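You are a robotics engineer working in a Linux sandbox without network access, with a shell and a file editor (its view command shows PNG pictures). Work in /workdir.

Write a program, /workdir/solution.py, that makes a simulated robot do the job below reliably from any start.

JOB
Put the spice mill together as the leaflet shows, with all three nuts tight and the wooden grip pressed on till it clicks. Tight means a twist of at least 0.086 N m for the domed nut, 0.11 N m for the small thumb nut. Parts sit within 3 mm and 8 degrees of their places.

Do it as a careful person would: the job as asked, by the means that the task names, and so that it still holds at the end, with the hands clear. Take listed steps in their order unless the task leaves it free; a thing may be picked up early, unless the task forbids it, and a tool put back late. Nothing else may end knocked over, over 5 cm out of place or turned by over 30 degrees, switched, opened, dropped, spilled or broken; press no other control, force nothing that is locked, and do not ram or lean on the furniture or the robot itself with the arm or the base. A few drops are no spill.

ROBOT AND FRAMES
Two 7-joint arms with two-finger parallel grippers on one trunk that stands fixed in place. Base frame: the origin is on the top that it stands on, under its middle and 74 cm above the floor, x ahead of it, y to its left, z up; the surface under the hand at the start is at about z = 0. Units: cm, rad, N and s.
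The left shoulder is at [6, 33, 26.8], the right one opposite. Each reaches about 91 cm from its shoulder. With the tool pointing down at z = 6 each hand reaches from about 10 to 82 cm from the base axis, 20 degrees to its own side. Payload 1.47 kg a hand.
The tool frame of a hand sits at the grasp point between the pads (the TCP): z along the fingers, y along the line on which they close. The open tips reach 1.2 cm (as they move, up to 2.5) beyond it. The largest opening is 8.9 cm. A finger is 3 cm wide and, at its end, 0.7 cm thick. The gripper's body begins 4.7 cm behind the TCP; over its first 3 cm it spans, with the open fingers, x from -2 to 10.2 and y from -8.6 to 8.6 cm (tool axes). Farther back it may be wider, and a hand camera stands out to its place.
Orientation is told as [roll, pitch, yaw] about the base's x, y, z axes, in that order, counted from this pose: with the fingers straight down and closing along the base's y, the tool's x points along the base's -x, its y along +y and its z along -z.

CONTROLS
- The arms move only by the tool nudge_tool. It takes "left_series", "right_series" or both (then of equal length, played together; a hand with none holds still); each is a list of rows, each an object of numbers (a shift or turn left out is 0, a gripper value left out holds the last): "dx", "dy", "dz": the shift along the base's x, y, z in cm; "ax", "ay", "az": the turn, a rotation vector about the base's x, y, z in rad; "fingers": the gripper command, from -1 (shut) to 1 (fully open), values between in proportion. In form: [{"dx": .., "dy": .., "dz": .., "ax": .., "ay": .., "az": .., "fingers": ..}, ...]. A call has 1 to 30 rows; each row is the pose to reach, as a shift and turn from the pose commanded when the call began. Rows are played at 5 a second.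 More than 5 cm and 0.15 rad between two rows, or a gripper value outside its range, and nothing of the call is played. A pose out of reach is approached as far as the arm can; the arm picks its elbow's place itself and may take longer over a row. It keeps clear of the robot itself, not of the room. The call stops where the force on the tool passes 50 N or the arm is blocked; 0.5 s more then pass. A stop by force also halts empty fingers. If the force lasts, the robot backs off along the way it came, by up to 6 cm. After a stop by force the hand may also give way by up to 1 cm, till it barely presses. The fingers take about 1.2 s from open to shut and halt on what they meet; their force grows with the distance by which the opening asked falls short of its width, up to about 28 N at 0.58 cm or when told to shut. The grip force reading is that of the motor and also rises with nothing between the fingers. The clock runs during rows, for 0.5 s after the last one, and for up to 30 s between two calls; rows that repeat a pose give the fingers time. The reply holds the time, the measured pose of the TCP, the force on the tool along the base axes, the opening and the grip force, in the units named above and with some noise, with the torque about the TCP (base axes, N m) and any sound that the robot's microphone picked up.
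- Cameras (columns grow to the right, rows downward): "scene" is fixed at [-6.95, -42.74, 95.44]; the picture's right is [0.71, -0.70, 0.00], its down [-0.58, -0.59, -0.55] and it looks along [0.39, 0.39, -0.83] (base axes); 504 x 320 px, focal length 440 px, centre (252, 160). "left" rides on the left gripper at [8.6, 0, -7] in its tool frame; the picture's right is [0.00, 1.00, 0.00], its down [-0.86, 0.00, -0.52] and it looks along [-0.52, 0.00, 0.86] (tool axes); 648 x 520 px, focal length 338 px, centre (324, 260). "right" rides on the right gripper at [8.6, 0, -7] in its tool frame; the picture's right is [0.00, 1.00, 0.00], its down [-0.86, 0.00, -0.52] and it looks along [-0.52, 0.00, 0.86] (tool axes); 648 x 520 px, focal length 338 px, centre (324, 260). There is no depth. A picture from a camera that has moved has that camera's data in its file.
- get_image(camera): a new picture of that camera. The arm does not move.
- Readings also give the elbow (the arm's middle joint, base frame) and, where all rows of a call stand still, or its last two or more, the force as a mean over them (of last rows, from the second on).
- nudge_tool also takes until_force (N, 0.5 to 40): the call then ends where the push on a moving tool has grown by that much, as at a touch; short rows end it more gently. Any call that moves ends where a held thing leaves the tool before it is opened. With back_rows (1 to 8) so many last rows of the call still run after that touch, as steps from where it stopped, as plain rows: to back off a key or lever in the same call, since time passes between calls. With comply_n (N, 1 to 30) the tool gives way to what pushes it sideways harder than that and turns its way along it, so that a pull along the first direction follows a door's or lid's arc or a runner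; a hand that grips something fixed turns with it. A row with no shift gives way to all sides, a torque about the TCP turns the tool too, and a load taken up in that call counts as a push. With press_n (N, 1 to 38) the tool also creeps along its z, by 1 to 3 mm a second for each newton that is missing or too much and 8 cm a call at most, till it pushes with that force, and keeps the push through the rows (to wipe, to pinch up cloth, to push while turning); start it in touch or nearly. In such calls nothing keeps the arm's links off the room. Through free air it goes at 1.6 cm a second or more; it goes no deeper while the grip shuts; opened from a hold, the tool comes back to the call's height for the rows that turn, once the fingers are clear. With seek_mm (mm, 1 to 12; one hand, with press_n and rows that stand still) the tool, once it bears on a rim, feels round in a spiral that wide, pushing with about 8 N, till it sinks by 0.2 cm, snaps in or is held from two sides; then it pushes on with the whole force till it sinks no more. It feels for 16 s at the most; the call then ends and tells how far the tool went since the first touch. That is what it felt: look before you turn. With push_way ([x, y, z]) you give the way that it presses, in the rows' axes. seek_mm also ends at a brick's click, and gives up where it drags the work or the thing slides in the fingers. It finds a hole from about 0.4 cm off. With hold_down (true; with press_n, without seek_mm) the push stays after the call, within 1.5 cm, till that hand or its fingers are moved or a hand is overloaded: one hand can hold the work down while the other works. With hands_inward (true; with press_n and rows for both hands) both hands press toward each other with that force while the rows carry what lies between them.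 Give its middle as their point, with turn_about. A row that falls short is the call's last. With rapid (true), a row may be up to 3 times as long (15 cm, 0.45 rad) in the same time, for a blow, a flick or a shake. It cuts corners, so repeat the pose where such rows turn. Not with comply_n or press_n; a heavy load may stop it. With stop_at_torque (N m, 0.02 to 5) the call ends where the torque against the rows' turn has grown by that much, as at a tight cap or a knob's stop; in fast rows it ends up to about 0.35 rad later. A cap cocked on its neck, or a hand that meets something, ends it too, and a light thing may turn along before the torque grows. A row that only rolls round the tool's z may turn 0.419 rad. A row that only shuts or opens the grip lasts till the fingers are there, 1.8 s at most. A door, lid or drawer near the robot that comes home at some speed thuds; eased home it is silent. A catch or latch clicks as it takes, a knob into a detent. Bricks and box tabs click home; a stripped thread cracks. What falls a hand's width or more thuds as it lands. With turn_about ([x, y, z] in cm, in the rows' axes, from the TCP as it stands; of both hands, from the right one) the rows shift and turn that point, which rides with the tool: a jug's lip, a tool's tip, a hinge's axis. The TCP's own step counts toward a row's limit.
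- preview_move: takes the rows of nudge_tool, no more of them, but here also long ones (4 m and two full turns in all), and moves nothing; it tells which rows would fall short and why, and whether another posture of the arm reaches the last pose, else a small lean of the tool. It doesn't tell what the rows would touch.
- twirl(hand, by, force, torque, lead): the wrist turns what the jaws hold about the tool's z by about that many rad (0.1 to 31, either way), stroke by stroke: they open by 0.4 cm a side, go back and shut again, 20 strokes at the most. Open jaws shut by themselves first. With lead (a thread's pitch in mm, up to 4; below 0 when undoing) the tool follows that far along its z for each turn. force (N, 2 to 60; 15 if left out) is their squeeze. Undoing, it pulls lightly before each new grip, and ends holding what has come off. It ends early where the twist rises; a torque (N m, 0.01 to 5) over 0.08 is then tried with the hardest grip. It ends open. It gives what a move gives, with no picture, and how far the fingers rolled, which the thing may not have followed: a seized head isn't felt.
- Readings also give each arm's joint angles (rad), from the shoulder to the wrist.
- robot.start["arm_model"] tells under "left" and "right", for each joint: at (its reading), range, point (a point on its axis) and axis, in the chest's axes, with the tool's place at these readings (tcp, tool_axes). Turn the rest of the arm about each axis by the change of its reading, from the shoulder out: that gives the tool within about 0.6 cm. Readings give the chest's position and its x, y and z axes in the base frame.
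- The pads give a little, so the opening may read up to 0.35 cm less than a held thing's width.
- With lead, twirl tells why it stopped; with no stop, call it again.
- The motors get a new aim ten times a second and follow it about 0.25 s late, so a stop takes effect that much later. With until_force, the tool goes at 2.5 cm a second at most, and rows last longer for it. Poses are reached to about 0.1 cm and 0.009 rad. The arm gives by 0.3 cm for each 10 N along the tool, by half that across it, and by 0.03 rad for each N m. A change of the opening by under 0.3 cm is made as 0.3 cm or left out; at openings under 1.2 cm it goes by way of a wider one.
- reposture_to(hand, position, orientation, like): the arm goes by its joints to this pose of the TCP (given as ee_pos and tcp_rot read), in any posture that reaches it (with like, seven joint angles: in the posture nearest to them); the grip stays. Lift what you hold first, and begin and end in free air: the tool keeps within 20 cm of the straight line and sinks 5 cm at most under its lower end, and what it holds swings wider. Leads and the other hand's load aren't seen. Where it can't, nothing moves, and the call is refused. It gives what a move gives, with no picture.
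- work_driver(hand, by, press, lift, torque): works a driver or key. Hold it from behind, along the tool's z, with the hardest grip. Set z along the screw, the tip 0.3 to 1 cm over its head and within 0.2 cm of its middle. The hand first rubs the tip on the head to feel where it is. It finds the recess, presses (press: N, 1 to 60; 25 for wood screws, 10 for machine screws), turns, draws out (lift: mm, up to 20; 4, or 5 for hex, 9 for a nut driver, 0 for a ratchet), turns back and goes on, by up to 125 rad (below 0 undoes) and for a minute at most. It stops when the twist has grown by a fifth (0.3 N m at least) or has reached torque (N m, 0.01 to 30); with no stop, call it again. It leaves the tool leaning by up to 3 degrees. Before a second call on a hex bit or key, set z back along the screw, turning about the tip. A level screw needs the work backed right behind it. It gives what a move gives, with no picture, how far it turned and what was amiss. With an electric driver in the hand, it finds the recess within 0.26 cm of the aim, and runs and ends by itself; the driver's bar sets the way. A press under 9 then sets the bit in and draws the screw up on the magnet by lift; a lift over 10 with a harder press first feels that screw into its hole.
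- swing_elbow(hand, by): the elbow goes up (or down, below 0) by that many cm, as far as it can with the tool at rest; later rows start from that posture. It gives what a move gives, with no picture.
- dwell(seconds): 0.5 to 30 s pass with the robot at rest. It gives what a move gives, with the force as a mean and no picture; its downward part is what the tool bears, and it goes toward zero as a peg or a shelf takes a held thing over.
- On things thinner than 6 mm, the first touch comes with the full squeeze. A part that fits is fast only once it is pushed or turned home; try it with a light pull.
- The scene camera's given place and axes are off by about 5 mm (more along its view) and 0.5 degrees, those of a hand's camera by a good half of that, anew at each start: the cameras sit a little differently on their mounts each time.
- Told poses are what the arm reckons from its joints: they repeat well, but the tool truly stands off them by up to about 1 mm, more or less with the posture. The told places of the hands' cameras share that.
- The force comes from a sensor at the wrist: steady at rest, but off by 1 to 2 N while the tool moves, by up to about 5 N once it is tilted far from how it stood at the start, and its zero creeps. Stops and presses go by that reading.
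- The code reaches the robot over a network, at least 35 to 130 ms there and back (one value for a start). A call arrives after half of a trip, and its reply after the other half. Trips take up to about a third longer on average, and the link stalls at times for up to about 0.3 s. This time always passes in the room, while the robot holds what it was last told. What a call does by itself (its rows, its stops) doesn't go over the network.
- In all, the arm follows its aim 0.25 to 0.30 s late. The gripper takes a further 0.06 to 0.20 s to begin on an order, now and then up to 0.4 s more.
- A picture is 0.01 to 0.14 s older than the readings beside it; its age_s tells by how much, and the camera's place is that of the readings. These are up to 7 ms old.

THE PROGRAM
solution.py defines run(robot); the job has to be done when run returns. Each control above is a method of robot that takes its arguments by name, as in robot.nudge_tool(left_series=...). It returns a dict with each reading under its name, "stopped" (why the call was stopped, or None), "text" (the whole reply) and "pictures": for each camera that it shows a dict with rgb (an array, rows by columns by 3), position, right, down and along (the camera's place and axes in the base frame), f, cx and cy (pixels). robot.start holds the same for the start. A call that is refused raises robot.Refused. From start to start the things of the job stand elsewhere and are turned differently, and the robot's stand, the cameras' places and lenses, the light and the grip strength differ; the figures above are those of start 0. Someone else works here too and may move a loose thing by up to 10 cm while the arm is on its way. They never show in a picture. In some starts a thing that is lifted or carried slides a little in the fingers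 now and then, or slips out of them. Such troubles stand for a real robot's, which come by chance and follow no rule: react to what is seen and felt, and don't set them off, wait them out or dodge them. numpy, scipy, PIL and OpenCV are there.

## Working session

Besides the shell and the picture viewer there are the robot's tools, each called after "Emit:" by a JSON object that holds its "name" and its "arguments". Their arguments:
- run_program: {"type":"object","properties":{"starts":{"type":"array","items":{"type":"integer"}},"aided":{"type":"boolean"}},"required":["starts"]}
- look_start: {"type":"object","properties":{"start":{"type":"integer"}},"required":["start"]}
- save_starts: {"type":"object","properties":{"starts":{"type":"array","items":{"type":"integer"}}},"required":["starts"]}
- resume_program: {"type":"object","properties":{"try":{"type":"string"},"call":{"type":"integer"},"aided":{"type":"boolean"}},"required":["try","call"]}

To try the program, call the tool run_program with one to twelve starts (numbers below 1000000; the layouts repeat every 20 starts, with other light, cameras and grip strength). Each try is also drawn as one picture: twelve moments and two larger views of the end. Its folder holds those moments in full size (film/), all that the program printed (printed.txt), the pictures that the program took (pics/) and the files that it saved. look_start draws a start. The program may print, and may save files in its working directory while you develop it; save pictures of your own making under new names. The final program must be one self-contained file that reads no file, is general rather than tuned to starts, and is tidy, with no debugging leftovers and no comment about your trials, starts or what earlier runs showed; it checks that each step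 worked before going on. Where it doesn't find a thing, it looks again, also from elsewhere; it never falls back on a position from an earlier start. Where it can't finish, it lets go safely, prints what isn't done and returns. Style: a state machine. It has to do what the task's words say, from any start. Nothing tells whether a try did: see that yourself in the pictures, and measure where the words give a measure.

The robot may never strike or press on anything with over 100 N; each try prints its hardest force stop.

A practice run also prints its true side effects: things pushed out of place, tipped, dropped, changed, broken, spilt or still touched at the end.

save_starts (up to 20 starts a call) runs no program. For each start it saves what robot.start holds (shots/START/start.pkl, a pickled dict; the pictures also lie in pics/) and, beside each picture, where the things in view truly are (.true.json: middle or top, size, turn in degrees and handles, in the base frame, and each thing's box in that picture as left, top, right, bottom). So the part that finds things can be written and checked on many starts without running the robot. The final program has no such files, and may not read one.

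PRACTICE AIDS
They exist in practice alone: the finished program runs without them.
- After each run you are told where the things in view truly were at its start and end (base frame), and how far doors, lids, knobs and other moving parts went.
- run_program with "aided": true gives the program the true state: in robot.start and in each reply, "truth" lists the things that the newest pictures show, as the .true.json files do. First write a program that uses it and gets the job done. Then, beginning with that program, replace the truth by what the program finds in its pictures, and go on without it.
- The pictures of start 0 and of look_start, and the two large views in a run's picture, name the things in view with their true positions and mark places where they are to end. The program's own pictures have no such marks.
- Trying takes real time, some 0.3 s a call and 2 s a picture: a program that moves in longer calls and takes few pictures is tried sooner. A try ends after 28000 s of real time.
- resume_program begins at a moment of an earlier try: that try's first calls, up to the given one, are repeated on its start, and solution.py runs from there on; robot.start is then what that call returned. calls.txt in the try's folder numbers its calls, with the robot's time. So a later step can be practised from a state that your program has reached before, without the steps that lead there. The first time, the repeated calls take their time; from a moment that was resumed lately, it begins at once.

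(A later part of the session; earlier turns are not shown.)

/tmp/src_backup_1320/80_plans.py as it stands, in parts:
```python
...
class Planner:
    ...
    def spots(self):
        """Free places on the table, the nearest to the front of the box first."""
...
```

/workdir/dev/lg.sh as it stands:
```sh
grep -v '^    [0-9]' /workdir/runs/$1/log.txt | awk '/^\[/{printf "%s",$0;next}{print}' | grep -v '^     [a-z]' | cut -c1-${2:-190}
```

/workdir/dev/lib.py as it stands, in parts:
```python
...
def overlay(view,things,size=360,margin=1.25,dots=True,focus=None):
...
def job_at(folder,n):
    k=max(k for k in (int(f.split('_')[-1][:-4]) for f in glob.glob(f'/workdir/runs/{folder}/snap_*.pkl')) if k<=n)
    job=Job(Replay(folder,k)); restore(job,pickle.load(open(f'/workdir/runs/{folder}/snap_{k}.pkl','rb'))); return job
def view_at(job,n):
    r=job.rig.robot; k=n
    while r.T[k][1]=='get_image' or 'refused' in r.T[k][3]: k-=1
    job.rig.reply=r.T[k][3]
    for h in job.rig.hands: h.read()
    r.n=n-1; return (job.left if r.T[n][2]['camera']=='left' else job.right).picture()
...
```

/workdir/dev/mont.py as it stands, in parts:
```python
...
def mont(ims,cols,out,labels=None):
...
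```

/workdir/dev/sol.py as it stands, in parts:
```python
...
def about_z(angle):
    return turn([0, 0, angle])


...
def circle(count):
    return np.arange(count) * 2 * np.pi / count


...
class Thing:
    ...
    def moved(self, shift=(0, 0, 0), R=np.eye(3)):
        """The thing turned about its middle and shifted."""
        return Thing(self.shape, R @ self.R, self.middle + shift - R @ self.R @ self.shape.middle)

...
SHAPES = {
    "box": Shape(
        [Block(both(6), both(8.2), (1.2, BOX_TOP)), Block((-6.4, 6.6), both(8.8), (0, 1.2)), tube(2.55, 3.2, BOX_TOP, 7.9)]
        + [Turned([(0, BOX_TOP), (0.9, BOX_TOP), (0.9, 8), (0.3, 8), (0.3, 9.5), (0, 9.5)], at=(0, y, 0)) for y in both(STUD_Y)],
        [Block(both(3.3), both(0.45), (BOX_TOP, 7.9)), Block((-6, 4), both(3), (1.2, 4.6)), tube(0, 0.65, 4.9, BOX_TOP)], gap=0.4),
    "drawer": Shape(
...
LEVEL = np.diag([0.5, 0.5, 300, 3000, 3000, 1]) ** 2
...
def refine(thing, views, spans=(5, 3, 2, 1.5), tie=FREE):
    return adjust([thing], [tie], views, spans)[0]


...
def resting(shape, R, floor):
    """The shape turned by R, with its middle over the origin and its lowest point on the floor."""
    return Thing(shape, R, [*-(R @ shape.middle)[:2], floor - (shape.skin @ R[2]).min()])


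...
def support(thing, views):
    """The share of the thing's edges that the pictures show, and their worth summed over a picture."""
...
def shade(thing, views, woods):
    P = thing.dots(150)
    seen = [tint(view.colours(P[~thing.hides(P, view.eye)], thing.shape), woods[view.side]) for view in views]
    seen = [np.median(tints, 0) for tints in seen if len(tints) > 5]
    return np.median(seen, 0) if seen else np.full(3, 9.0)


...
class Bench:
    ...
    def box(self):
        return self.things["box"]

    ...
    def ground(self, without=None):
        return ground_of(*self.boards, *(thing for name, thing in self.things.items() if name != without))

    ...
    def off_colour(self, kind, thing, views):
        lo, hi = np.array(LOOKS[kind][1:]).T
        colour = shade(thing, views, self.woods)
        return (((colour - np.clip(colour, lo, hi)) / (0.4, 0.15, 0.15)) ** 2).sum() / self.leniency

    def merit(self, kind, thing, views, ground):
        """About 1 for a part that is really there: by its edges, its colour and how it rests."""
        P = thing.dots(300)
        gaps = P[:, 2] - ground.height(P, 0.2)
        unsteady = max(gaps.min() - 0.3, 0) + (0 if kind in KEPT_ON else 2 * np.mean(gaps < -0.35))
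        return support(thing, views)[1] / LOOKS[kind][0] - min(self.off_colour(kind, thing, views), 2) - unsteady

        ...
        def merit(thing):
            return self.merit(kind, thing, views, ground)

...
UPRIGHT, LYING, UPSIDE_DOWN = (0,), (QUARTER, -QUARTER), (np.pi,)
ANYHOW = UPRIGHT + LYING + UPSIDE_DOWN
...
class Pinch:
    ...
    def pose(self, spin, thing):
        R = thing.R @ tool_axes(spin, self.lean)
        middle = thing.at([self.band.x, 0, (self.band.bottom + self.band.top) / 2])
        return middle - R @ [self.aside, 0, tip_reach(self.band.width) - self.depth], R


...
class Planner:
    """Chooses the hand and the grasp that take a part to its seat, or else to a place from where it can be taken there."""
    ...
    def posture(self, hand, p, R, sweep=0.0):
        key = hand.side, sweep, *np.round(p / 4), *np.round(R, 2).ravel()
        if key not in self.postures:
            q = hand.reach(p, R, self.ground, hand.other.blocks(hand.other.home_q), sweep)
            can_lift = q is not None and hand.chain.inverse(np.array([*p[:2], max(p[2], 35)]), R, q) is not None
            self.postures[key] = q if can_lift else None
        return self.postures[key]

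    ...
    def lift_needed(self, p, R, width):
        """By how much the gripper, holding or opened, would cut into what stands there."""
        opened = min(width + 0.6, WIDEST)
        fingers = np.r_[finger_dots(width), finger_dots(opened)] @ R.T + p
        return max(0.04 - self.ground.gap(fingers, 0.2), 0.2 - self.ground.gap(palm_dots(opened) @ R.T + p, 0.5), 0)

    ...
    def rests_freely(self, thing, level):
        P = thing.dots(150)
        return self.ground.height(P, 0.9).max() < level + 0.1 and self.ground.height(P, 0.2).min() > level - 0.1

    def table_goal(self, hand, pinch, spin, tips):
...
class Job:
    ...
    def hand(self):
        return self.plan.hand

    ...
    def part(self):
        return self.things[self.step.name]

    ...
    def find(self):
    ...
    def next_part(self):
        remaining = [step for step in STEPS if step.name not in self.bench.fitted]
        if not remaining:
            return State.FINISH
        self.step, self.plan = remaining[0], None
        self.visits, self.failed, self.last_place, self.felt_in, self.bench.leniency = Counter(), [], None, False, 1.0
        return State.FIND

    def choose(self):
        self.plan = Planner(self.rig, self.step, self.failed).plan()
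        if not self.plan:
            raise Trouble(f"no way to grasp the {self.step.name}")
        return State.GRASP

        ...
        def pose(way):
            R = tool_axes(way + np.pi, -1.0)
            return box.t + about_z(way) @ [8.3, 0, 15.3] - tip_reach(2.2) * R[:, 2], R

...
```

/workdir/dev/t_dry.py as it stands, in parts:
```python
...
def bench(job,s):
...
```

```bash
cd /workdir && ls dev; cat dev/t_meas.py; sed -n 1,60p dev/replay.py 2>/dev/null; cat src/50_search.py | sed -n 1,174p
```

```text
ba0.py
ba1.py
base.py
build.py
cover.py
cover2.py
data.py
dims.py
dry_all.sh
ed.py
exp.py
kin.py
layouts.py
lg.sh
lib.py
mont.py
par.sh
run_a.py
run_b.py
run_c.py
run_d.py
run_e.py
run_lib.py
see.py
seg.sh
shape.py
sol.py
sum.py
t_bench.py
t_body.py
t_body2.py
t_cal.py
t_close.py
t_col.py
t_collect.py
t_cone.py
t_d7.py
t_dims.py
t_dry.py
t_edges.py
t_eval.py
t_evalshow.py
t_find.py
t_find2.py
t_label.py
t_lay.py
t_loc.py
t_meas.py
t_miss.py
t_mount.py
t_mount2.py
t_mount3.py
t_noise.py
t_prof.py
t_rail.py
t_ref.py
t_rep.py
t_round.py
t_show.py
t_slip.py
t_stat.py
t_survey.py
t_tips.py
t_true.py
t_x.py
"""replay a try and show the fits after each measure between two calls: folder from to"""
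from lib import *
folder,a,b=sys.argv[1],int(sys.argv[2]),int(sys.argv[3])
job=job_at(folder,a); r=job.rig.robot; ims=[]
old=job.measure
def measure(views):
    try: old(views)
    finally:
        if r.n>=a:
            sp=job.things.get('spindle'); bx=job.bench.box; tr={TRUE.get(t['name']):t for t in r.truth}
            print(r.n,compare(job,r.truth,job.step.name),'| box',bx.middle[:2]-tr['box']['centre'][:2],round(np.degrees(heading(bx.R)),1),tr['box']['yaw']+90,'| top-box',(sp.at([0,0,13.3])-bx.t)[:2],'foot',(sp.t-bx.t)[:2],'true mid',np.subtract(tr['spindle']['centre'],tr['box']['centre'])[:2] if 'spindle' in tr else '',round(support(sp,views)[0],2))
            foc=job.part.middle+np.array(list(product((-1,1),repeat=3)))*max(job.part.shape.radius*.7,2)-[0,0,1]
            ims.extend(overlay(v,[job.part,sp,bx],focus=foc,size=420,margin=1) for v in views)
        if r.n>=b: raise EOFError
job.measure=measure
try: job.run(State.NEXT_PART)
except EOFError as e: print(e)
ims=ims[-8:]
cv2.imwrite('/workdir/m1.png',np.vstack([np.hstack(ims[k::2]) for k in (0,1)]))
# ---------------------------------------------------------------- searching for things

class Relief:
    """How strongly the pictures agree on a level edge, for each place in a region and each direction."""
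    WAYS, RISE = 8, 0.6

    def __init__(self, views, lo, hi, cell):
        self.views, self.lo, self.cell = views, np.array(lo, float), cell
        self.size = np.ceil((np.array(hi) - lo) / cell).astype(int)
        self.layers, self.sight = {}, {}

    def covers(self, point):
        return ((point[:2] > self.lo - 4) & (point[:2] < self.lo + self.size * self.cell + 4)).all()

    def weights(self, z):
        """For each picture, how well it sees each place at about this height."""
        z = 3 * (z // 3) + 1.5
        if z not in self.sight:
            coarse = self.size // 5 + 1
            axes = [self.lo[k] + (np.arange(coarse[k]) + 0.5) * self.size[k] * self.cell / coarse[k] for k in (0, 1)]
            P = np.stack(np.meshgrid(*axes, [z], indexing="ij"), -1).reshape(-1, 3)
            maps = [view.sees(P) * np.maximum(unit(view.eye - P)[:, 2], 0) ** 2 for view in self.views]
            self.sight[z] = [m.reshape(coarse).astype(np.float32) for m in maps]
        return [cv2.resize(m, self.size[::-1]) for m in self.sight[z]]

    def layer(self, level):
        if level not in self.layers:
            z = level * self.RISE
            total, weights = np.zeros((self.WAYS, *self.size), np.float32), self.weights(z)
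            for view, weight in zip(self.views, weights):
                uv, along, strength = view.edgels
                a, b = (ray * (z - view.eye[2]) / np.minimum(ray[:, 2:], -1e-3)
                        for ray in (view.rays(uv), view.rays(uv + along)))
                cells = np.round(((a + view.eye)[:, :2] - self.lo) / self.cell).astype(int)
                k = np.flatnonzero(((cells >= 0) & (cells < self.size)).all(1))
                k = k[np.argsort(strength[k])]
                marks = np.zeros(total.shape, np.float32)
                way = self.way(b[k] - a[k])
                for step, share in ((-1, 0.6), (1, 0.6), (0, 1)):
                    marks[(way + step) % self.WAYS, cells[k, 0], cells[k, 1]] = share * strength[k]
                for plane, marked in zip(total, marks):
                    plane += weight * np.maximum(marked, 0.75 * cv2.dilate(marked, np.ones((3, 3))))
            total /= sum(weights) + 0.4
            self.layers[level] = (255 * np.maximum(total - 0.5 * total.mean(0), 0)).astype(np.uint8)
        return self.layers[level]

    def way(self, along):
        return np.round(np.arctan2(along[:, 1], along[:, 0]) * self.WAYS / np.pi).astype(int) % self.WAYS

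    def score(self, thing):
        """How well the thing's edges are met when it is shifted to each place."""
        P, along, _, length, contour = thing.shape.edges(thing.own(thing.middle + 300 * UP))
        P, along = thing.at(P), along @ thing.R.T
        share = np.cumsum(length * np.hypot(along[:, 0], along[:, 1]) * np.where(contour, 1, 0.5) * (P[:, 2] < self.ceiling))
        k = np.searchsorted(share, (np.arange(64) + 0.5) / 64 * share[-1])
        total = np.zeros(self.size, np.uint16)
        for (i, j), z, way in zip(np.round(P[k, :2] / self.cell).astype(int), P[k, 2], self.way(along[k])):
            source = self.layer(int(round(z / self.RISE)))[way, max(i, 0):self.size[0] + min(i, 0), max(j, 0):self.size[1] + min(j, 0)]
            total[max(-i, 0):max(-i, 0) + source.shape[0], max(-j, 0):max(-j, 0) + source.shape[1]] += source
        return (total >> 6).astype(np.uint8)

    def peaks(self, poses, count, each, taken=()):
        """A thing's few best poses at each of the best places that are not taken."""
        self.ceiling = min(pose.t[2] for pose in poses) + 9
        maps = np.zeros((len(poses), *self.size), np.uint8)
        for k, pose in enumerate(poses):
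            maps[k] = self.score(pose)
        best, reach, places = maps.max(0), int(0.8 / self.cell), []
        for thing in taken:
            cells = np.round((thing.skin[:, :2] - self.lo) / self.cell).astype(np.int32)
            cv2.fillConvexPoly(best, cv2.convexHull(cells[:, ::-1].copy()), 0)
        for _ in range(count):
            i, j = np.unravel_index(best.argmax(), best.shape)
            i0, j0 = max(i - reach, 0), max(j - reach, 0)
            window = maps[:, i0:i + reach + 1, j0:j + reach + 1]
            places.append([])
            for k in np.argsort(window.max((1, 2)))[::-1][:each]:
                spot = self.lo + self.cell * np.add(np.unravel_index(window[k].argmax(), window.shape[1:]), (i0, j0))
                places[-1].append(poses[k].moved([*spot, 0]))
            best[max(i - 2 * reach, 0):i + 2 * reach + 1, max(j - 2 * reach, 0):j + 2 * reach + 1] = 0
        return places


def resting(shape, R, floor):
    """The shape turned by R, with its middle over the origin and its lowest point on the floor."""
    return Thing(shape, R, [*-(R @ shape.middle)[:2], floor - (shape.skin @ R[2]).min()])


def leanings(*rings):
    return [turn(angle * np.array([np.cos(a), np.sin(a), 0])) for angle, count in rings for a in circle(count)]


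@lru_cache(None)
def poses_of(name, floors=(0, BOARD_TOP)):
    """The ways in which a thing may stand or lie."""
    if name in ("box", "board"):
        return [resting(SHAPES[name], about_z(a), 0) for a in circle(96)[:48]]
    if name == "leaflet":
        return [resting(SHAPES[name], about_z(a), 0) for a in np.linspace(-0.3, 0.3, 16)]
    tipped = leanings((0, 1), (0.35, 6))
    if name == "drawer":
        turns = [about_z(a) for a in circle(48)]
    elif name == "hopper":
        turns = [lean @ about_z(a) for a in circle(36)[:18] for lean in leanings((0, 1), (0.2, 4))]
    elif name == "crank":
        turns = [about_z(a) @ turn(v) for a in circle(40)
                 for v in ([0, 0, 0], [0.55, 0, 0], [-0.55, 0, 0], [0, 0.17, 0], [0, -0.17, 0], [np.pi, 0, 0])]
    elif name == "spindle":
        turns = leanings((np.pi / 2, 48))
    elif name == "ring":
        turns = [lean @ about_z(a) for a in circle(8)[:4] for lean in tipped + leanings((np.pi, 1))]
    elif name in ("cover", "washer"):
        turns = tipped + leanings((2.8, 6) if name == "cover" else (0.7, 8))
    else:
        turns = tipped + leanings((0.65, 10), (1.15, 12), (np.pi / 2, 16), (2.4, 10), (np.pi, 1))
    return [resting(SHAPES[name], R, floor) for R in turns for floor in floors]


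def support(thing, views):
    """The share of the thing's edges that the pictures show, and their worth summed over a picture."""
    found = whole = count = 0
    for view in views:
        P, uv, normal, length, contour = outline(thing, view)
        if len(P) < 8:
            continue
        along = normal[:, ::-1] * [1, -1]
        line = sample(view.tone, uv[:, None] + normal[:, None] * np.array([-1.2, -0.6, 0, 0.6, 1.2])[:, None])
        across = (((line[:, 2:] - line[:, :3]) / 1.2) ** 2).sum(2).max(1)
        ends = sample(view.tone, uv[:, None] + along[:, None] * np.array([-0.8, 0.8])[:, None])
        askew = (((ends[:, 1] - ends[:, 0]) / 1.6) ** 2).sum(1)
        weight = length * np.where(contour, 1, 0.5)
        found, whole, count = found + weight @ (across / (across + 6 * askew + 0.5)), whole + weight.sum(), count + 1
    return (found / whole, (found - 0.3 * whole) / (count + 0.5)) if count else (0, 0)


def best_views(thing, views):
    """Up to five pictures that show the thing largest and most freely."""
    P = thing.dots(20)
    worth = [view.sees(P, thing.shape).mean() / distance(view.eye, thing.middle) for view in views]
    return [views[k] for k in np.argsort(worth)[::-1][:5] if worth[k] > 0]


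def best_of(things, views):
    return max(things, key=lambda thing: support(thing, views)[1])


def tint(colours, wood):
    """Lightness, redness and yellowness against the table's wood."""
    return (colours - wood) @ np.array([[1 / 3, 1, 0], [1 / 3, -1, 1], [1 / 3, 0, -1]])


def shade(thing, views, woods):
    P = thing.dots(150)
    seen = [tint(view.colours(P[~thing.hides(P, view.eye)], thing.shape), woods[view.side]) for view in views]
    seen = [np.median(tints, 0) for tints in seen if len(tints) > 5]
    return np.median(seen, 0) if seen else np.full(3, 9.0)


def wood_colour(views):
    P = np.stack(np.meshgrid(np.linspace(5, 50, 30), np.linspace(-55, 55, 60), [0]), -1).reshape(-1, 3)
    colours = np.vstack([view.colours(P) for view in views])
    warmth = colours[:, 0] - colours[:, 2]
    low, high = np.percentile(warmth, [50, 85])
    return np.median(colours[(warmth > low) & (warmth < high)], 0)


def keyed(kind, thing, views):
    """The part turned about its axis to where the pictures show its tabs or its square."""
    key, period = KEYS[kind]
    angles = np.arange(-0.5, 0.5, 0.05 / period) * period
    seen = best_of([Thing(key, thing.R @ about_z(a), thing.t) for a in angles], views)
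    return Thing(thing.shape, seen.R, thing.t)
```

```bash
cd /workdir && export OMP_NUM_THREADS=1 OPENBLAS_NUM_THREADS=1 && cat dev/lib.py | head -70; cat dev/t_loc.py
```

```text
import sys,time,pickle,json,glob; sys.path.insert(0,'/workdir/dev')
import build
exec(compile(build.source(),'/workdir/dev/sol.py','exec')); open('/workdir/dev/sol.py','w').write(build.source())
from data import survey as survey_data
from mont import mont
np.set_printoptions(precision=2,suppress=True,linewidth=200)
cv2.setNumThreads(1)
TRUE={'spice mill box':'box','spice drawer':'drawer','mill spindle':'spindle','cone burr':'cone','ring burr':'ring','red hopper':'hopper','hopper cover':'cover','spacer collar':'collar','iron crank':'crank','crank washer':'washer','small thumb nut':'thumb nut','domed nut':'domed nut','wooden crank grip':'grip','spice mill leaflet':'leaflet','burr board':'board','crank board':'board'}
def overlay(view,things,size=360,margin=1.25,dots=True,focus=None):
    if not isinstance(things,list): things=[things]
    uv=view.project(focus if isinstance(focus,np.ndarray) else (focus or things[0]).skin)
    c=(uv.min(0)+uv.max(0))/2; s=size/((uv.max(0)-uv.min(0)).max()*margin)
    M=np.array([[-s,0,size/2+s*c[0]],[0,-s,size/2+s*c[1]]])
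    im=cv2.warpAffine(view.rgb,M,(size,size),flags=cv2.INTER_CUBIC)[:,:,::-1].copy()
    if dots:
        for th in things:
            P,uv,n,l,co=outline(th,view)
            for p,e in zip(uv@M[:,:2].T+M[:,2],co):
                cv2.circle(im,tuple(np.round(p*16).astype(int)),14,(0,255,0) if e else (255,0,255),-1,cv2.LINE_AA,4)
    return im
def loadpic(f):
    p=json.load(open(f[:-4]+'.json')); p['rgb']=cv2.imread(f)[:,:,::-1].copy(); return p
S0=pickle.load(open('/workdir/shots/0/start.pkl','rb'))
CH={s:Chain(S0,s) for s in('left','right')}
def screens(l,side):
    out=[]
    for s in CH:
        R=from_angles(l[s+'_tcp_rot']); p=np.array(l[s+'_ee_pos']); w=l[s+'_grip_width']
        fb=finger_blocks(w); pb=palm_blocks(w); lb=CH[s].link_blocks(np.array(l[s+'_joint angles']))
        if s==side: out+=[Blocks(fb+pb[-4:],R,p,0.05),Blocks(lb[:2])]
        else: out+=[Blocks(fb+pb,R,p),Blocks(lb)]
    return out
def err(tr,kind,th):
    t=min((t for t in tr if TRUE.get(t['name'])==kind),key=lambda t:np.linalg.norm(np.array(t['centre'][:2])-th.middle[:2]))
    return np.linalg.norm(np.array(t['centre'])-th.middle),t['tilt']
def tape(folder):
    out=[]
    with open(f'/workdir/runs/{folder}/tape.pkl','rb') as f:
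        while True:
            try: out.append(pickle.load(f))
            except EOFError: return out
_dbg=open('/workdir/src/debug.py').read(); exec(_dbg[:_dbg.index('class Recorder')].replace('TRUE = ','_T = ')); exec(_dbg[_dbg.index('def compare'):_dbg.index('def instrument')])
class Replay:
    """plays a try's replies back"""
    class Refused(Exception): pass
    def __init__(s,folder,n):
        s.folder=folder; s.T={e[0]:e for e in tape(folder)}; s.n=n; s.start=S0; s.truth=[]
        fs=sorted(glob.glob(f'/workdir/runs/{folder}/pics/*.png'),key=lambda f:int(f.split('/')[-1].split('_')[0])); s.files=dict(zip([k for k in s.T if s.T[k][1]=='get_image'][::-1],fs[::-1]))
    def reply(s,n):
        r=dict(s.T[n][3])
        if s.T[n][1]=='get_image':
            side=s.T[n][2]['camera']; f=s.files[n]; assert side in f
            r['pictures']={side:{**r['pictures'][side],'rgb':cv2.imread(f)[:,:,::-1].copy()}}; s.truth=r.get('truth') or s.truth
        return r
    def __getattr__(s,ctl):
        def call(**a):
            s.n+=1
            if s.n not in s.T or s.T[s.n][1]!=ctl: raise EOFError(f'diverged at {s.n}')
            if 'refused' in s.T[s.n][3]: raise s.Refused(s.T[s.n][3]['refused'])
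            return s.reply(s.n)
        return call
def job_at(folder,n):
    k=max(k for k in (int(f.split('_')[-1][:-4]) for f in glob.glob(f'/workdir/runs/{folder}/snap_*.pkl')) if k<=n)
    job=Job(Replay(folder,k)); restore(job,pickle.load(open(f'/workdir/runs/{folder}/snap_{k}.pkl','rb'))); return job
def view_at(job,n):
    r=job.rig.robot; k=n
    while r.T[k][1]=='get_image' or 'refused' in r.T[k][3]: k-=1
    job.rig.reply=r.T[k][3]
    for h in job.rig.hands: h.read()
    r.n=n-1; return (job.left if r.T[n][2]['camera']=='left' else job.right).picture()
from lib import *
folder,name,a,b=sys.argv[1],sys.argv[2],int(sys.argv[3]),int(sys.argv[4])
job=job_at(folder,a); B=job.bench; vs=[view_at(job,n) for n in pics_in(job,a,b)]; guess=job.things[name]; kind=KIND[name]
print(compare(job,job.rig.robot.truth,name))
ok=B.locate(name,vs); print(ok,compare(job,job.rig.robot.truth,name))
th=job.things.pop(name,None) or refine(guess,vs); g=B.ground()
P=th.dots(300); gaps=P[:,2]-g.height(P,.2)
print('merit',B.merit(kind,th,vs,g),'support',[support(th,[v]) for v in vs],'colour',shade(th,vs,B.woods),B.off_colour(kind,th,vs),'gap',gaps.min(),np.mean(gaps<-.35))
mont([overlay(v,th,480,1.6) for v in vs]+[cv2.resize(v.rgb[:,:,::-1],(480,385)) for v in vs],len(vs),'/workdir/m1.png')
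```

```bash
cd /workdir/dev && export OMP_NUM_THREADS=1 OPENBLAS_NUM_THREADS=1 && cat > t_x.py <<'E'
from lib import *
job=job_at('031_start49',130); B=job.bench
B.things['cone']=Thing(SHAPES['cone'],np.eye(3),np.array([19.,1.05,0]))
ims=[]
for ns in ([133,135],[191,193],[250,252]):
    ns=[n for n in range(ns[0]-2,ns[1]+1) if job.rig.robot.T[n][1]=='get_image' and n not in(189,248)]
    vs=[view_at(job,n) for n in ns]
    B.things.pop('cone',None)
    th=refine(Thing(SHAPES['cone'],np.eye(3),np.array([19.,1.05,0])),vs,(3,3,2,1.5),LEVEL); g=B.ground()
    print(ns,th.t,'merit',B.merit('cone',th,vs,g),'support',[support(th,[v]) for v in vs],'colour',shade(th,vs,B.woods),B.off_colour('cone',th,vs))
    ims+=[overlay(v,th,300,1.6) for v in vs]
mont(ims,len(ims)//2+len(ims)%2,'/workdir/m1.png')
E
python t_x.py
```

```text
[133, 135] [18.9  0.9  0. ] merit -0.9683715567162843 support [(np.float64(0.6966879515862745), np.float64(3.8147592375777784)), (np.float64(0.7907955863133017), np.float64(4.782144456453186))] colour [-0.86  0.03  0.02] 2.221478324708877
[191, 193] [18.94  1.04  0.  ] merit -0.9771350629524758 support [(np.float64(0.6552493875650993), np.float64(3.7611026892117003)), (np.float64(0.7930869155951722), np.float64(4.762771786184334))] colour [-0.86  0.07  0.06] 3.5750200764639217
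[250, 252] [18.93  1.03  0.  ] merit -0.9585668398048788 support [(np.float64(0.6894339491291089), np.float64(4.0782463113713145)), (np.float64(0.7745569539775538), np.float64(4.600363356921364))] colour [-0.86  0.08  0.05] 3.5560928038370907
```

View /workdir/m1.png

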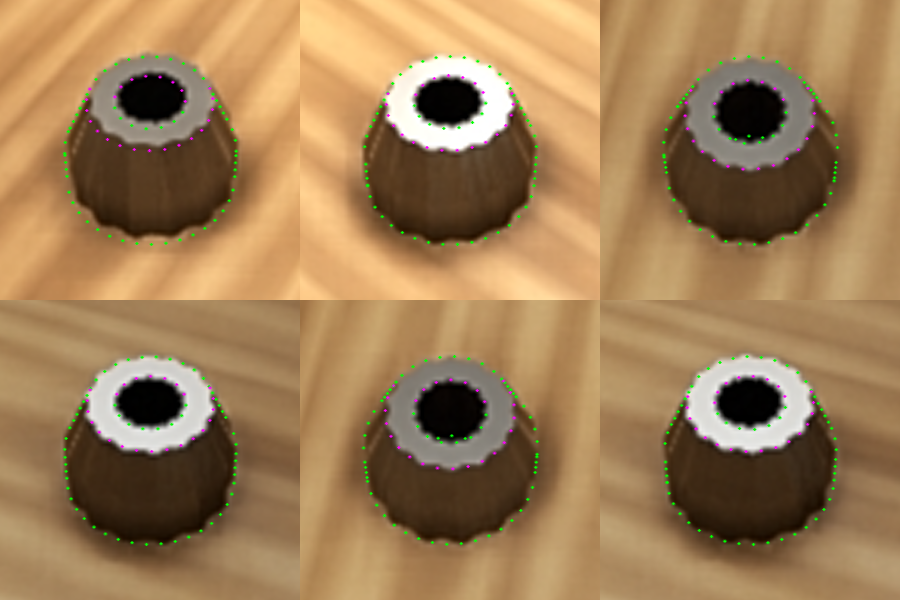

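```bash
cd /workdir && cat dev/t_survey.py dev/data.py dev/par.sh; grep -n "shade(" src/*.py; grep -n "pivoted" src/*.py dev/t_dry.py; grep -n -i "gauge" src/*.py dev/t_dry.py; cat dev/t_dry.py
```

```text
from lib import *
def folder_of(s): return [f.split('/')[-1] for f in glob.glob(f'/workdir/runs/02[23]_start{s}')][0]
def truth_of(r):
    truth=[]
    for e in r.T.values():
        for t in e[3].get('truth') or []:
            if not any(o['name']==t['name'] and np.allclose(o['centre'],t['centre'],atol=0.3) for o in truth): truth.append(t)
    return truth
if __name__=='__main__':
  for s in map(int,sys.argv[1:]):
    r=Replay(folder_of(s),0); r.start=r.T[0][3]; job=Job(r); job.visits[State.SURVEY]=1; t0=time.time(); st=job.survey(); tr=truth_of(r); out=[]
    pickle.dump(snapshot(job),open(f'/tmp/survey{s}.pkl','wb'))
    for n,k in KIND.items():
        if n not in job.things: out.append(n+' MISSING'); continue
        e,tt=err(tr,k,job.things[n]); out+=[f'{n} ERR{e:.1f}']*bool(e>.7)
    print(s,st.name,round(time.time()-t0),'box',round(err(tr,'box',job.bench.box)[0],2),[(h.mount*[1,1,1,100,100,100]).round(2).tolist() for h in job.rig.hands],out,flush=True)
import pickle,glob,numpy as np
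def survey(s):
    f=[f for r in ('018','019','020') for f in glob.glob(f'/workdir/runs/{r}_start{s}/log.pkl')][0]
    log=[e for e in pickle.load(open(f,'rb')) if e['tag']=='survey']
    truth=[]
    for e in log:
        for t in e['truth']:
            if not any(o['name']==t['name'] and np.allclose(o['centre'],t['centre'],atol=0.3) for o in truth): truth.append(t)
    return log,truth
export OMP_NUM_THREADS=1 OPENBLAS_NUM_THREADS=1
cd /workdir; t=$1; shift
echo "$@" | tr ' ' '\n' | xargs -P2 -I{} sh -c "timeout 250 python dev/$t.py {} > /tmp/$t{}.txt 2>&1"
for s in "$@"; do cat /tmp/$t$s.txt; done
src/50_search.py:152:def shade(thing, views, woods):
src/60_bench.py:66:        boards = [board for board, in relief.peaks(poses_of("board"), 40, 1, [box]) if shade(board, views, self.woods)[2] < -0.2]
src/60_bench.py:73:        self.things["leaflet"] = max(leaflets, key=lambda leaflet: support(leaflet, views)[0] - 2 * shade(leaflet, views, self.woods)[2])
src/60_bench.py:114:        colour = shade(thing, views, self.woods)
src/10_shapes.py:253:    def pivoted(self, point, swivel):
src/90_job.py:289:            part = part.moved(-sag * UP) if step.name == "spindle" else part.pivoted(part.at([self.plan.pinch.band.x, 0, 1.9]), sag / lever * part.R[:, 1])
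src/90_job.py:297:        The part counts as sitting the way it was grasped, unless the pictures clearly show that it has slid or pivoted."""
src/90_job.py:306:        def pivoted(thing):
src/90_job.py:313:        options = [(still, firm, 0), (slid, firm, for_slide), (pivoted(still), loose, for_pivot), (pivoted(slid), loose, for_slide + for_pivot)]
src/80_plans.py:13:    gauge: tuple = ()  # where, from its seat, it can touch the box's top
src/80_plans.py:22:    Step("drawer", (-2, 0, 1.2), (0,), yaws=(0,), gauge=(-8.3, 0, 0), lean=0.3),
src/80_plans.py:23:    Step("spindle", (0, 0, SPINDLE_FOOT), (3.2,), yaws=tuple(circle(4)), slack=1.1, gauge=(-1.1, 1.1, 0), lean=0.8),
src/90_job.py:13:    GAUGE = auto()
src/90_job.py:277:        return State.GAUGE if step.gauge else State.LINE_UP
src/90_job.py:279:    def gauge(self):
src/90_job.py:282:        p, R = hand.pose_for(self.target(BOX_TOP - step.seat[2], step.gauge))
dev/t_dry.py:22:                if s.state=='GAUGE' and h.load.thing.placed(R,p).t[2]<7.15: touched=True; break
from lib import *
import lib,os
class Fake:
    class Refused(Exception): pass
    def __init__(s):
        s.start=S0; s.r={k:v for k,v in S0.items() if k!='pictures'}; s.n=0; s.strokes=0; s.pics=0
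    def set(s,side,p,R,q):
        s.r.update({side+'_ee_pos':p,side+'_tcp_rot':to_angles(R),side+'_joint angles':q})
    def nudge_tool(s,left_series=None,right_series=None,**o):
        side='left' if left_series else 'right'; rows=left_series or right_series; s.n+=1
        assert len(rows)<=30,len(rows); s.last=(side,{k:round(v,2) for k,v in rows[-1].items()})
        p0=np.array(s.r[side+'_ee_pos']); R0=from_angles(s.r[side+'_tcp_rot']); q=np.array(s.r[side+'_joint angles']); text=''; touched=False; pl,Rl=p0,R0
        for row in rows:
            p=p0+[row['dx'],row['dy'],row['dz']]; R=turn([row['ax'],row['ay'],row['az']])@R0
            a=turn_vector(Rl.T@R); assert distance(p,pl)<=5 and (np.linalg.norm(a)<=0.15 or (np.hypot(*a[:2])<1e-3 and abs(a[2])<0.419)),(p-pl,a); pl,Rl=p,R
            q2=CH[side].inverse(p,R,q,0.0)
            if q2 is None: text='out of reach'; break
            if s.state=='PUSH_HOME' and s.job.target().own(p)[0]>-6.95 and p[2]<6: break
            if 'until_force' in o and row['dz']<0:
                h=s.job.left if side=='left' else s.job.right
                if s.state=='SET_DOWN' and p[2]<h.pose_for(s.job.plan.goal.thing)[0][2]+s.job.plan.goal.drop-0.3: touched=True; break
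                if s.state=='GAUGE' and h.load.thing.placed(R,p).t[2]<7.15: touched=True; break
                if s.state=='PRESS_ON' and p[2]<s.job.part.at([0,0,3.2])[2]+tip_reach(1.4): touched=True; break
            q=q2; s.set(side,p,R,q)
            if 'fingers' in row:
                w=(row['fingers']+1)*4.45
                if w==0 and s.state in('GRASP','SCREW'): w=s.job.plan.pinch.band.width
                s.r[side+'_grip_width']=w
        s.r.update(text=text,stopped='torque' if 'stop_at_torque' in o else 'touch' if touched else None,heard='snap'*(s.state=='PRESS_ON')); s.r[side+'_ft_torque']=[0,0,.2*(s.state=='SCREW' and len(rows)==4)]; s.r[side+'_ft_force']=[0,0,-3*(s.state=='START_THREAD')]
        return dict(s.r)
    def reposture_to(s,hand,position,orientation,like):
        s.last=(hand,np.round(position,1),np.round(orientation,2),np.round(like,2)); s.n+=1; p=np.array(position); R=from_angles(orientation); q=CH[hand].inverse(p,R,np.array(like))
        if q is None: raise s.Refused('no posture')
        s.set(hand,p,R,q); s.r['stopped']=None; return dict(s.r)
    def get_image(s,camera):
        s.pics+=1
        R=from_angles(s.r[camera+'_tcp_rot']); p=np.array(s.r[camera+'_ee_pos'])
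        return {'pictures':{camera:dict(rgb=np.zeros((520,648,3),np.uint8),position=p+R@CAMERA_AT,right=R[:,1],down=R@[-.855,0,-.518],along=R@[-.518,0,.855],f=338,cx=324,cy=260)}}
lib.refine=lambda t,*a,**k:t; lib.support=lambda t,v:(0.7,5); lib.best_of=lambda t,v:t[0]; lib.keyed=lambda k,t,v:t; lib.adjust=lambda t,*a:t
def locate(b,name,views):
    t=b.things[name]
    if KIND[name] in SAME_WAY_UP and t.R[2,2]<0: t=t.moved(R=turn(np.pi*t.R[:,0]))
    if KIND[name] in ROUND: t=Thing(t.shape,about_z(np.arctan2(t.R[1,2],t.R[0,2]))@about_y(tilt(t.R)),t.t)
    b.things[name]=t; return True
Bench.locate=locate; Bench.swung=lambda b,c,v:c
def bench(job,s):
    th,bo=pickle.load(open(f'/tmp/bench{s}.pkl','rb')); b=job.bench; tr=survey_data(s)[1]
    b.boards=[Thing(SHAPES['board'],*x) for x in bo]
    for n,(R,t) in th.items(): b.things[n]=Thing(Shape([Block(both(10),both(7),(0,7.5))],gap=5) if 'nap' in n else SHAPES[KIND.get(n,n)],R,t)
    if 'collar' not in th: b.things['collar']=Thing(SHAPES['collar'],about_z(-.7)@about_y(.49),[46.7,-53,.56])
    for n,k in KIND.items():
        t=b.things[n]; e,tt=err(tr,k,t)
        if k in KEPT_ON: b.things[n]=Thing(t.shape,np.eye(3),b.things[KEPT_ON[k]].t); continue
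        g=b.ground(n)
        if tt<3 or tt>177: b.things[n]=g.stand(t,np.pi*(tt>90))
        else:
            if k in ROUND: t=t.moved(R=about_z(np.arctan2(t.R[1,2],t.R[0,2]))@about_y(np.radians(tt))@t.R.T)
            b.things[n]=t
for s in map(int,sys.argv[1:]):
    r=Fake(); job=Job(r); r.job=job; bench(job,s); out=[]; T=Counter()
    for st in State:
        def wrapd(f,name):
            def g():
                r.state=name; t0=time.process_time()
                try: n=f()
                except Trouble as e:
                    import traceback; print(name,e,[f'{x.name}:{x.lineno}' for x in traceback.extract_tb(e.__traceback__)[1:]],[(h.p.round(1),h.q.round(2)) for h in job.rig.hands],r.last); raise SystemExit
                finally: T[name]+=time.process_time()-t0
                if name=='CHOOSE':
                    p=job.plan; R=p.pinch.pose(p.spin,job.part)[1]
                    out.append(f"{job.step.name[:5]}:{p.hand.side[0]}{'' if p.to_seat else '>DOWN'} {p.cost:.1f} l{p.pinch.lean:.1f}"+(f" o{p.opening-p.pinch.band.width:.1f}" if p.opening-p.pinch.band.width<1 else '')+(f" d{p.goal.drop:.1f}" if p.goal.drop else ''))
                if name=='CHOOSE' and os.environ.get('V'): print(out[-1],round(time.process_time()-t0),job.part.t,p.goal.thing.t,flush=True)
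                if name=='CARRY' and job.hand.other.parked: out.append('NOHELPER')
                return n
            return g
        if st is not State.FINISH: setattr(job,st.name.lower(),wrapd(getattr(job,st.name.lower()),st.name))
    print('---',s); job.run(State.SQUARE_BOX); print('; '.join(out)); print(r.n,r.pics,{k:round(v) for k,v in T.items() if v>1},flush=True)
```

```bash
cd /workdir/dev && export OMP_NUM_THREADS=1 OPENBLAS_NUM_THREADS=1 && bash lg.sh 031_start52 170 | head -16; cat > t_x.py <<'E'
from lib import *
job=job_at('031_start52',59); job.next_part(); job.find(); job.choose(); p=job.plan
print(p.hand.side,p.pinch,p.spin,job.part.t)
pl=Planner(job.rig,job.step,[])
print(pl.spots[p.hand]); print(job.bench.boards[0].t,job.bench.boards[1].t,job.bench.box.t)
for spot in pl.spots[p.hand]:
    out=[]
    for way in circle(8):
        thing = resting(pl.shape, about_z(way) @ about_z(-p.spin), 0).moved(spot)
        P,R=p.pinch.pose(p.spin,thing)
        out.append((round(pl.lift_needed(P,R,5.6),1),int(pl.rests_freely(thing,spot[2])),int(pl.posture(p.hand,P,R) is not None)))
    print(spot,out)
print(pl.table_goal(p.hand,p.pinch,p.spin,UPRIGHT),pl.table_goal(p.hand,p.pinch,p.spin,ANYHOW))
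E
python t_x.py
```

```text
[0 0s] SURVEY   => SQUARE_BOX cpu 23.1
[29 42s] SQUARE_BOX   => SQUARE_BOX cpu 0.5 box at [30.6   7.05  4.76] tilt 0 yaw 59 | err [ 0.   -0.05 -0.04] tilt 0 yaw 59
[45 96s] SQUARE_BOX   => SQUARE_BOX cpu 0.4 box at [30.7   7.08  4.76] tilt 0 yaw 10 | err [-0.    0.08 -0.04] tilt 0 yaw 10
[59 121s] SQUARE_BOX   => NEXT_PART cpu 0.0 box at [30.7   7.08  4.76] tilt 0 yaw 10 | err [-0.    0.08 -0.04] tilt 0 yaw 10
[59 121s] NEXT_PART   => FIND cpu 0.0
[59 121s] FIND drawer  => CHOOSE cpu 1.4 drawer at [20.55 25.52  2.4 ] tilt 0 yaw 0 | err [-0.05  0.02 -0.  ] tilt 0 yaw 0
[63 126s] CHOOSE drawer  => GRASP cpu 6.3 left seat False cost 3.0 x -2.4 lean -0.59 aside 0 depth 0.6 open 7.3 drop 0.00
[63 126s] GRASP drawer  => SET_DOWN cpu 0.1 drawer at [20.53 25.56  5.92] tilt 0 yaw 0 | err [-0.07  0.06  3.52] tilt 0 yaw 0
[72 151s] SET_DOWN drawer  => FIND cpu 0.0 drawer at [26.  25.   2.4] tilt 0 yaw 45 | err [ 5.4 -0.5  0. ] tilt 0 yaw 0
[78 164s] FIND drawer  => CHOOSE cpu 1.2 drawer at [26.   25.05  2.4 ] tilt 0 yaw 45 | err [-0.1   0.05 -0.  ] tilt 0 yaw 45
[85 174s] CHOOSE drawer  => GRASP cpu 0.9 left seat True cost 1.6 x -2.4 lean -0.20 aside 0.4 depth 0.6 open 7.3 drop 0.00
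[85 174s] GRASP drawer  => CARRY cpu 0.1 drawer at [26.06 25.06  5.86] tilt 0 yaw 45 | err [-0.04  0.06  3.46] tilt 0 yaw 45
[93 192s] CARRY drawer  => GAUGE cpu 1.3 drawer at [18.28  4.98 13.12] tilt 0 yaw 10 | err [ 0.18 -0.02  1.92] tilt 1 yaw 10
[101 203s] GAUGE drawer  => TROUBLE the drawer did not touch the box cpu 0.0 drawer at [20.62  5.35  7.46] tilt 0 yaw 10 | err [ 2.52  0.35 -3.74] tilt 1 yaw 10
[104 216s] RECOVER drawer  => CARRY cpu 0.1 drawer at [20.62  5.35  7.46] tilt 0 yaw 10 | err [ 2.52  0.35 -3.74] tilt 1 yaw 10
[104 216s] CARRY drawer  => GAUGE cpu 1.8 drawer at [18.43  5.04 13.16] tilt 0 yaw 10 | err [-0.57 -0.06  0.86] tilt 36 yaw 10
left Pinch(band=Band(width=5.6, bottom=1.0, top=2.8, sides=(0, 3.141592653589793), x=-2.4, cost=0.0), lean=np.float64(-0.5890486225480862), aside=0, depth=0.6, cost=0.0) 3.141592653589793 [20.55 25.52  0.8 ]
[array([17.,  2.,  0.]), array([18., 10.,  0.]), array([ 26. , -11. ,   0.8]), array([ 47., -27.,   0.]), array([26. , 25. ,  0.8]), array([18. , 25. ,  0.8]), array([47., -9.,  0.])]
[27.5  31.51 -0.01] [ 27.43 -17.57  -0.  ] [30.6   7.07  0.01]
[17.  2.  0.] [(0, 1, 0), (0, 1, 0), (np.float64(0.6), 1, 0), (np.float64(0.5), 1, 1), (np.float64(5.1), 1, 1), (np.float64(4.8), 1, 1), (np.float64(1.1), 1, 0), (0, 1, 0)]
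[18. 10.  0.] [(0, 0, 0), (0, 0, 0), (np.float64(2.1), 1, 0), (np.float64(4.8), 0, 1), (np.float64(5.5), 0, 1), (np.float64(3.8), 0, 1), (np.float64(2.1), 1, 0), (0, 1, 0)]
[ 26.  -11.    0.8] [(0, 0, 1), (np.float64(0.0), 0, 1), (0, 0, 1), (0, 0, 1), (0, 0, 1), (np.float64(3.6), 0, 1), (np.float64(4.0), 0, 0), (np.float64(0.0), 0, 0)]
[ 47. -27.   0.] [(np.float64(1.0), 0, 1), (0, 0, 0), (0, 0, 0), (0, 0, 0), (0, 0, 0), (0, 1, 0), (0, 0, 1), (0, 0, 1)]
[26.  25.   0.8] [(0, 1, 0), (0, 0, 1), (np.float64(4.4), 0, 1), (np.float64(4.0), 0, 1), (np.float64(10.9), 1, 1), (0, 1, 1), (np.float64(2.8), 0, 1), (np.float64(2.5), 1, 0)]
[18.  25.   0.8] [(0, 0, 0), (0, 0, 0), (0, 0, 1), (np.float64(1.8), 0, 1), (0, 0, 1), (np.float64(2.8), 1, 0), (np.float64(2.8), 0, 0), (0, 0, 0)]
[47. -9.  0.] [(np.float64(6.7), 0, 1), (np.float64(4.3), 0, 1), (0, 0, 0), (np.float64(9.7), 0, 0), (np.float64(8.4), 0, 0), (np.float64(16.9), 0, 0), (np.float64(6.8), 0, 0), (np.float64(6.9), 0, 0)]
Goal(cost=np.float64(2.2290642646289722), thing=<lib.Thing object at 0x7f5583b454f0>, q=array([ 0.24, -0.13, -0.18,  2.85,  0.53,  0.9 ,  0.42]), drop=0) Goal(cost=np.float64(0.7943207937673817), thing=<lib.Thing object at 0x7f5583b450d0>, q=array([ 1.2 ,  0.3 , -0.07,  2.3 ,  0.23,  1.12,  0.18]), drop=np.float64(0.4681767989592867))
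```

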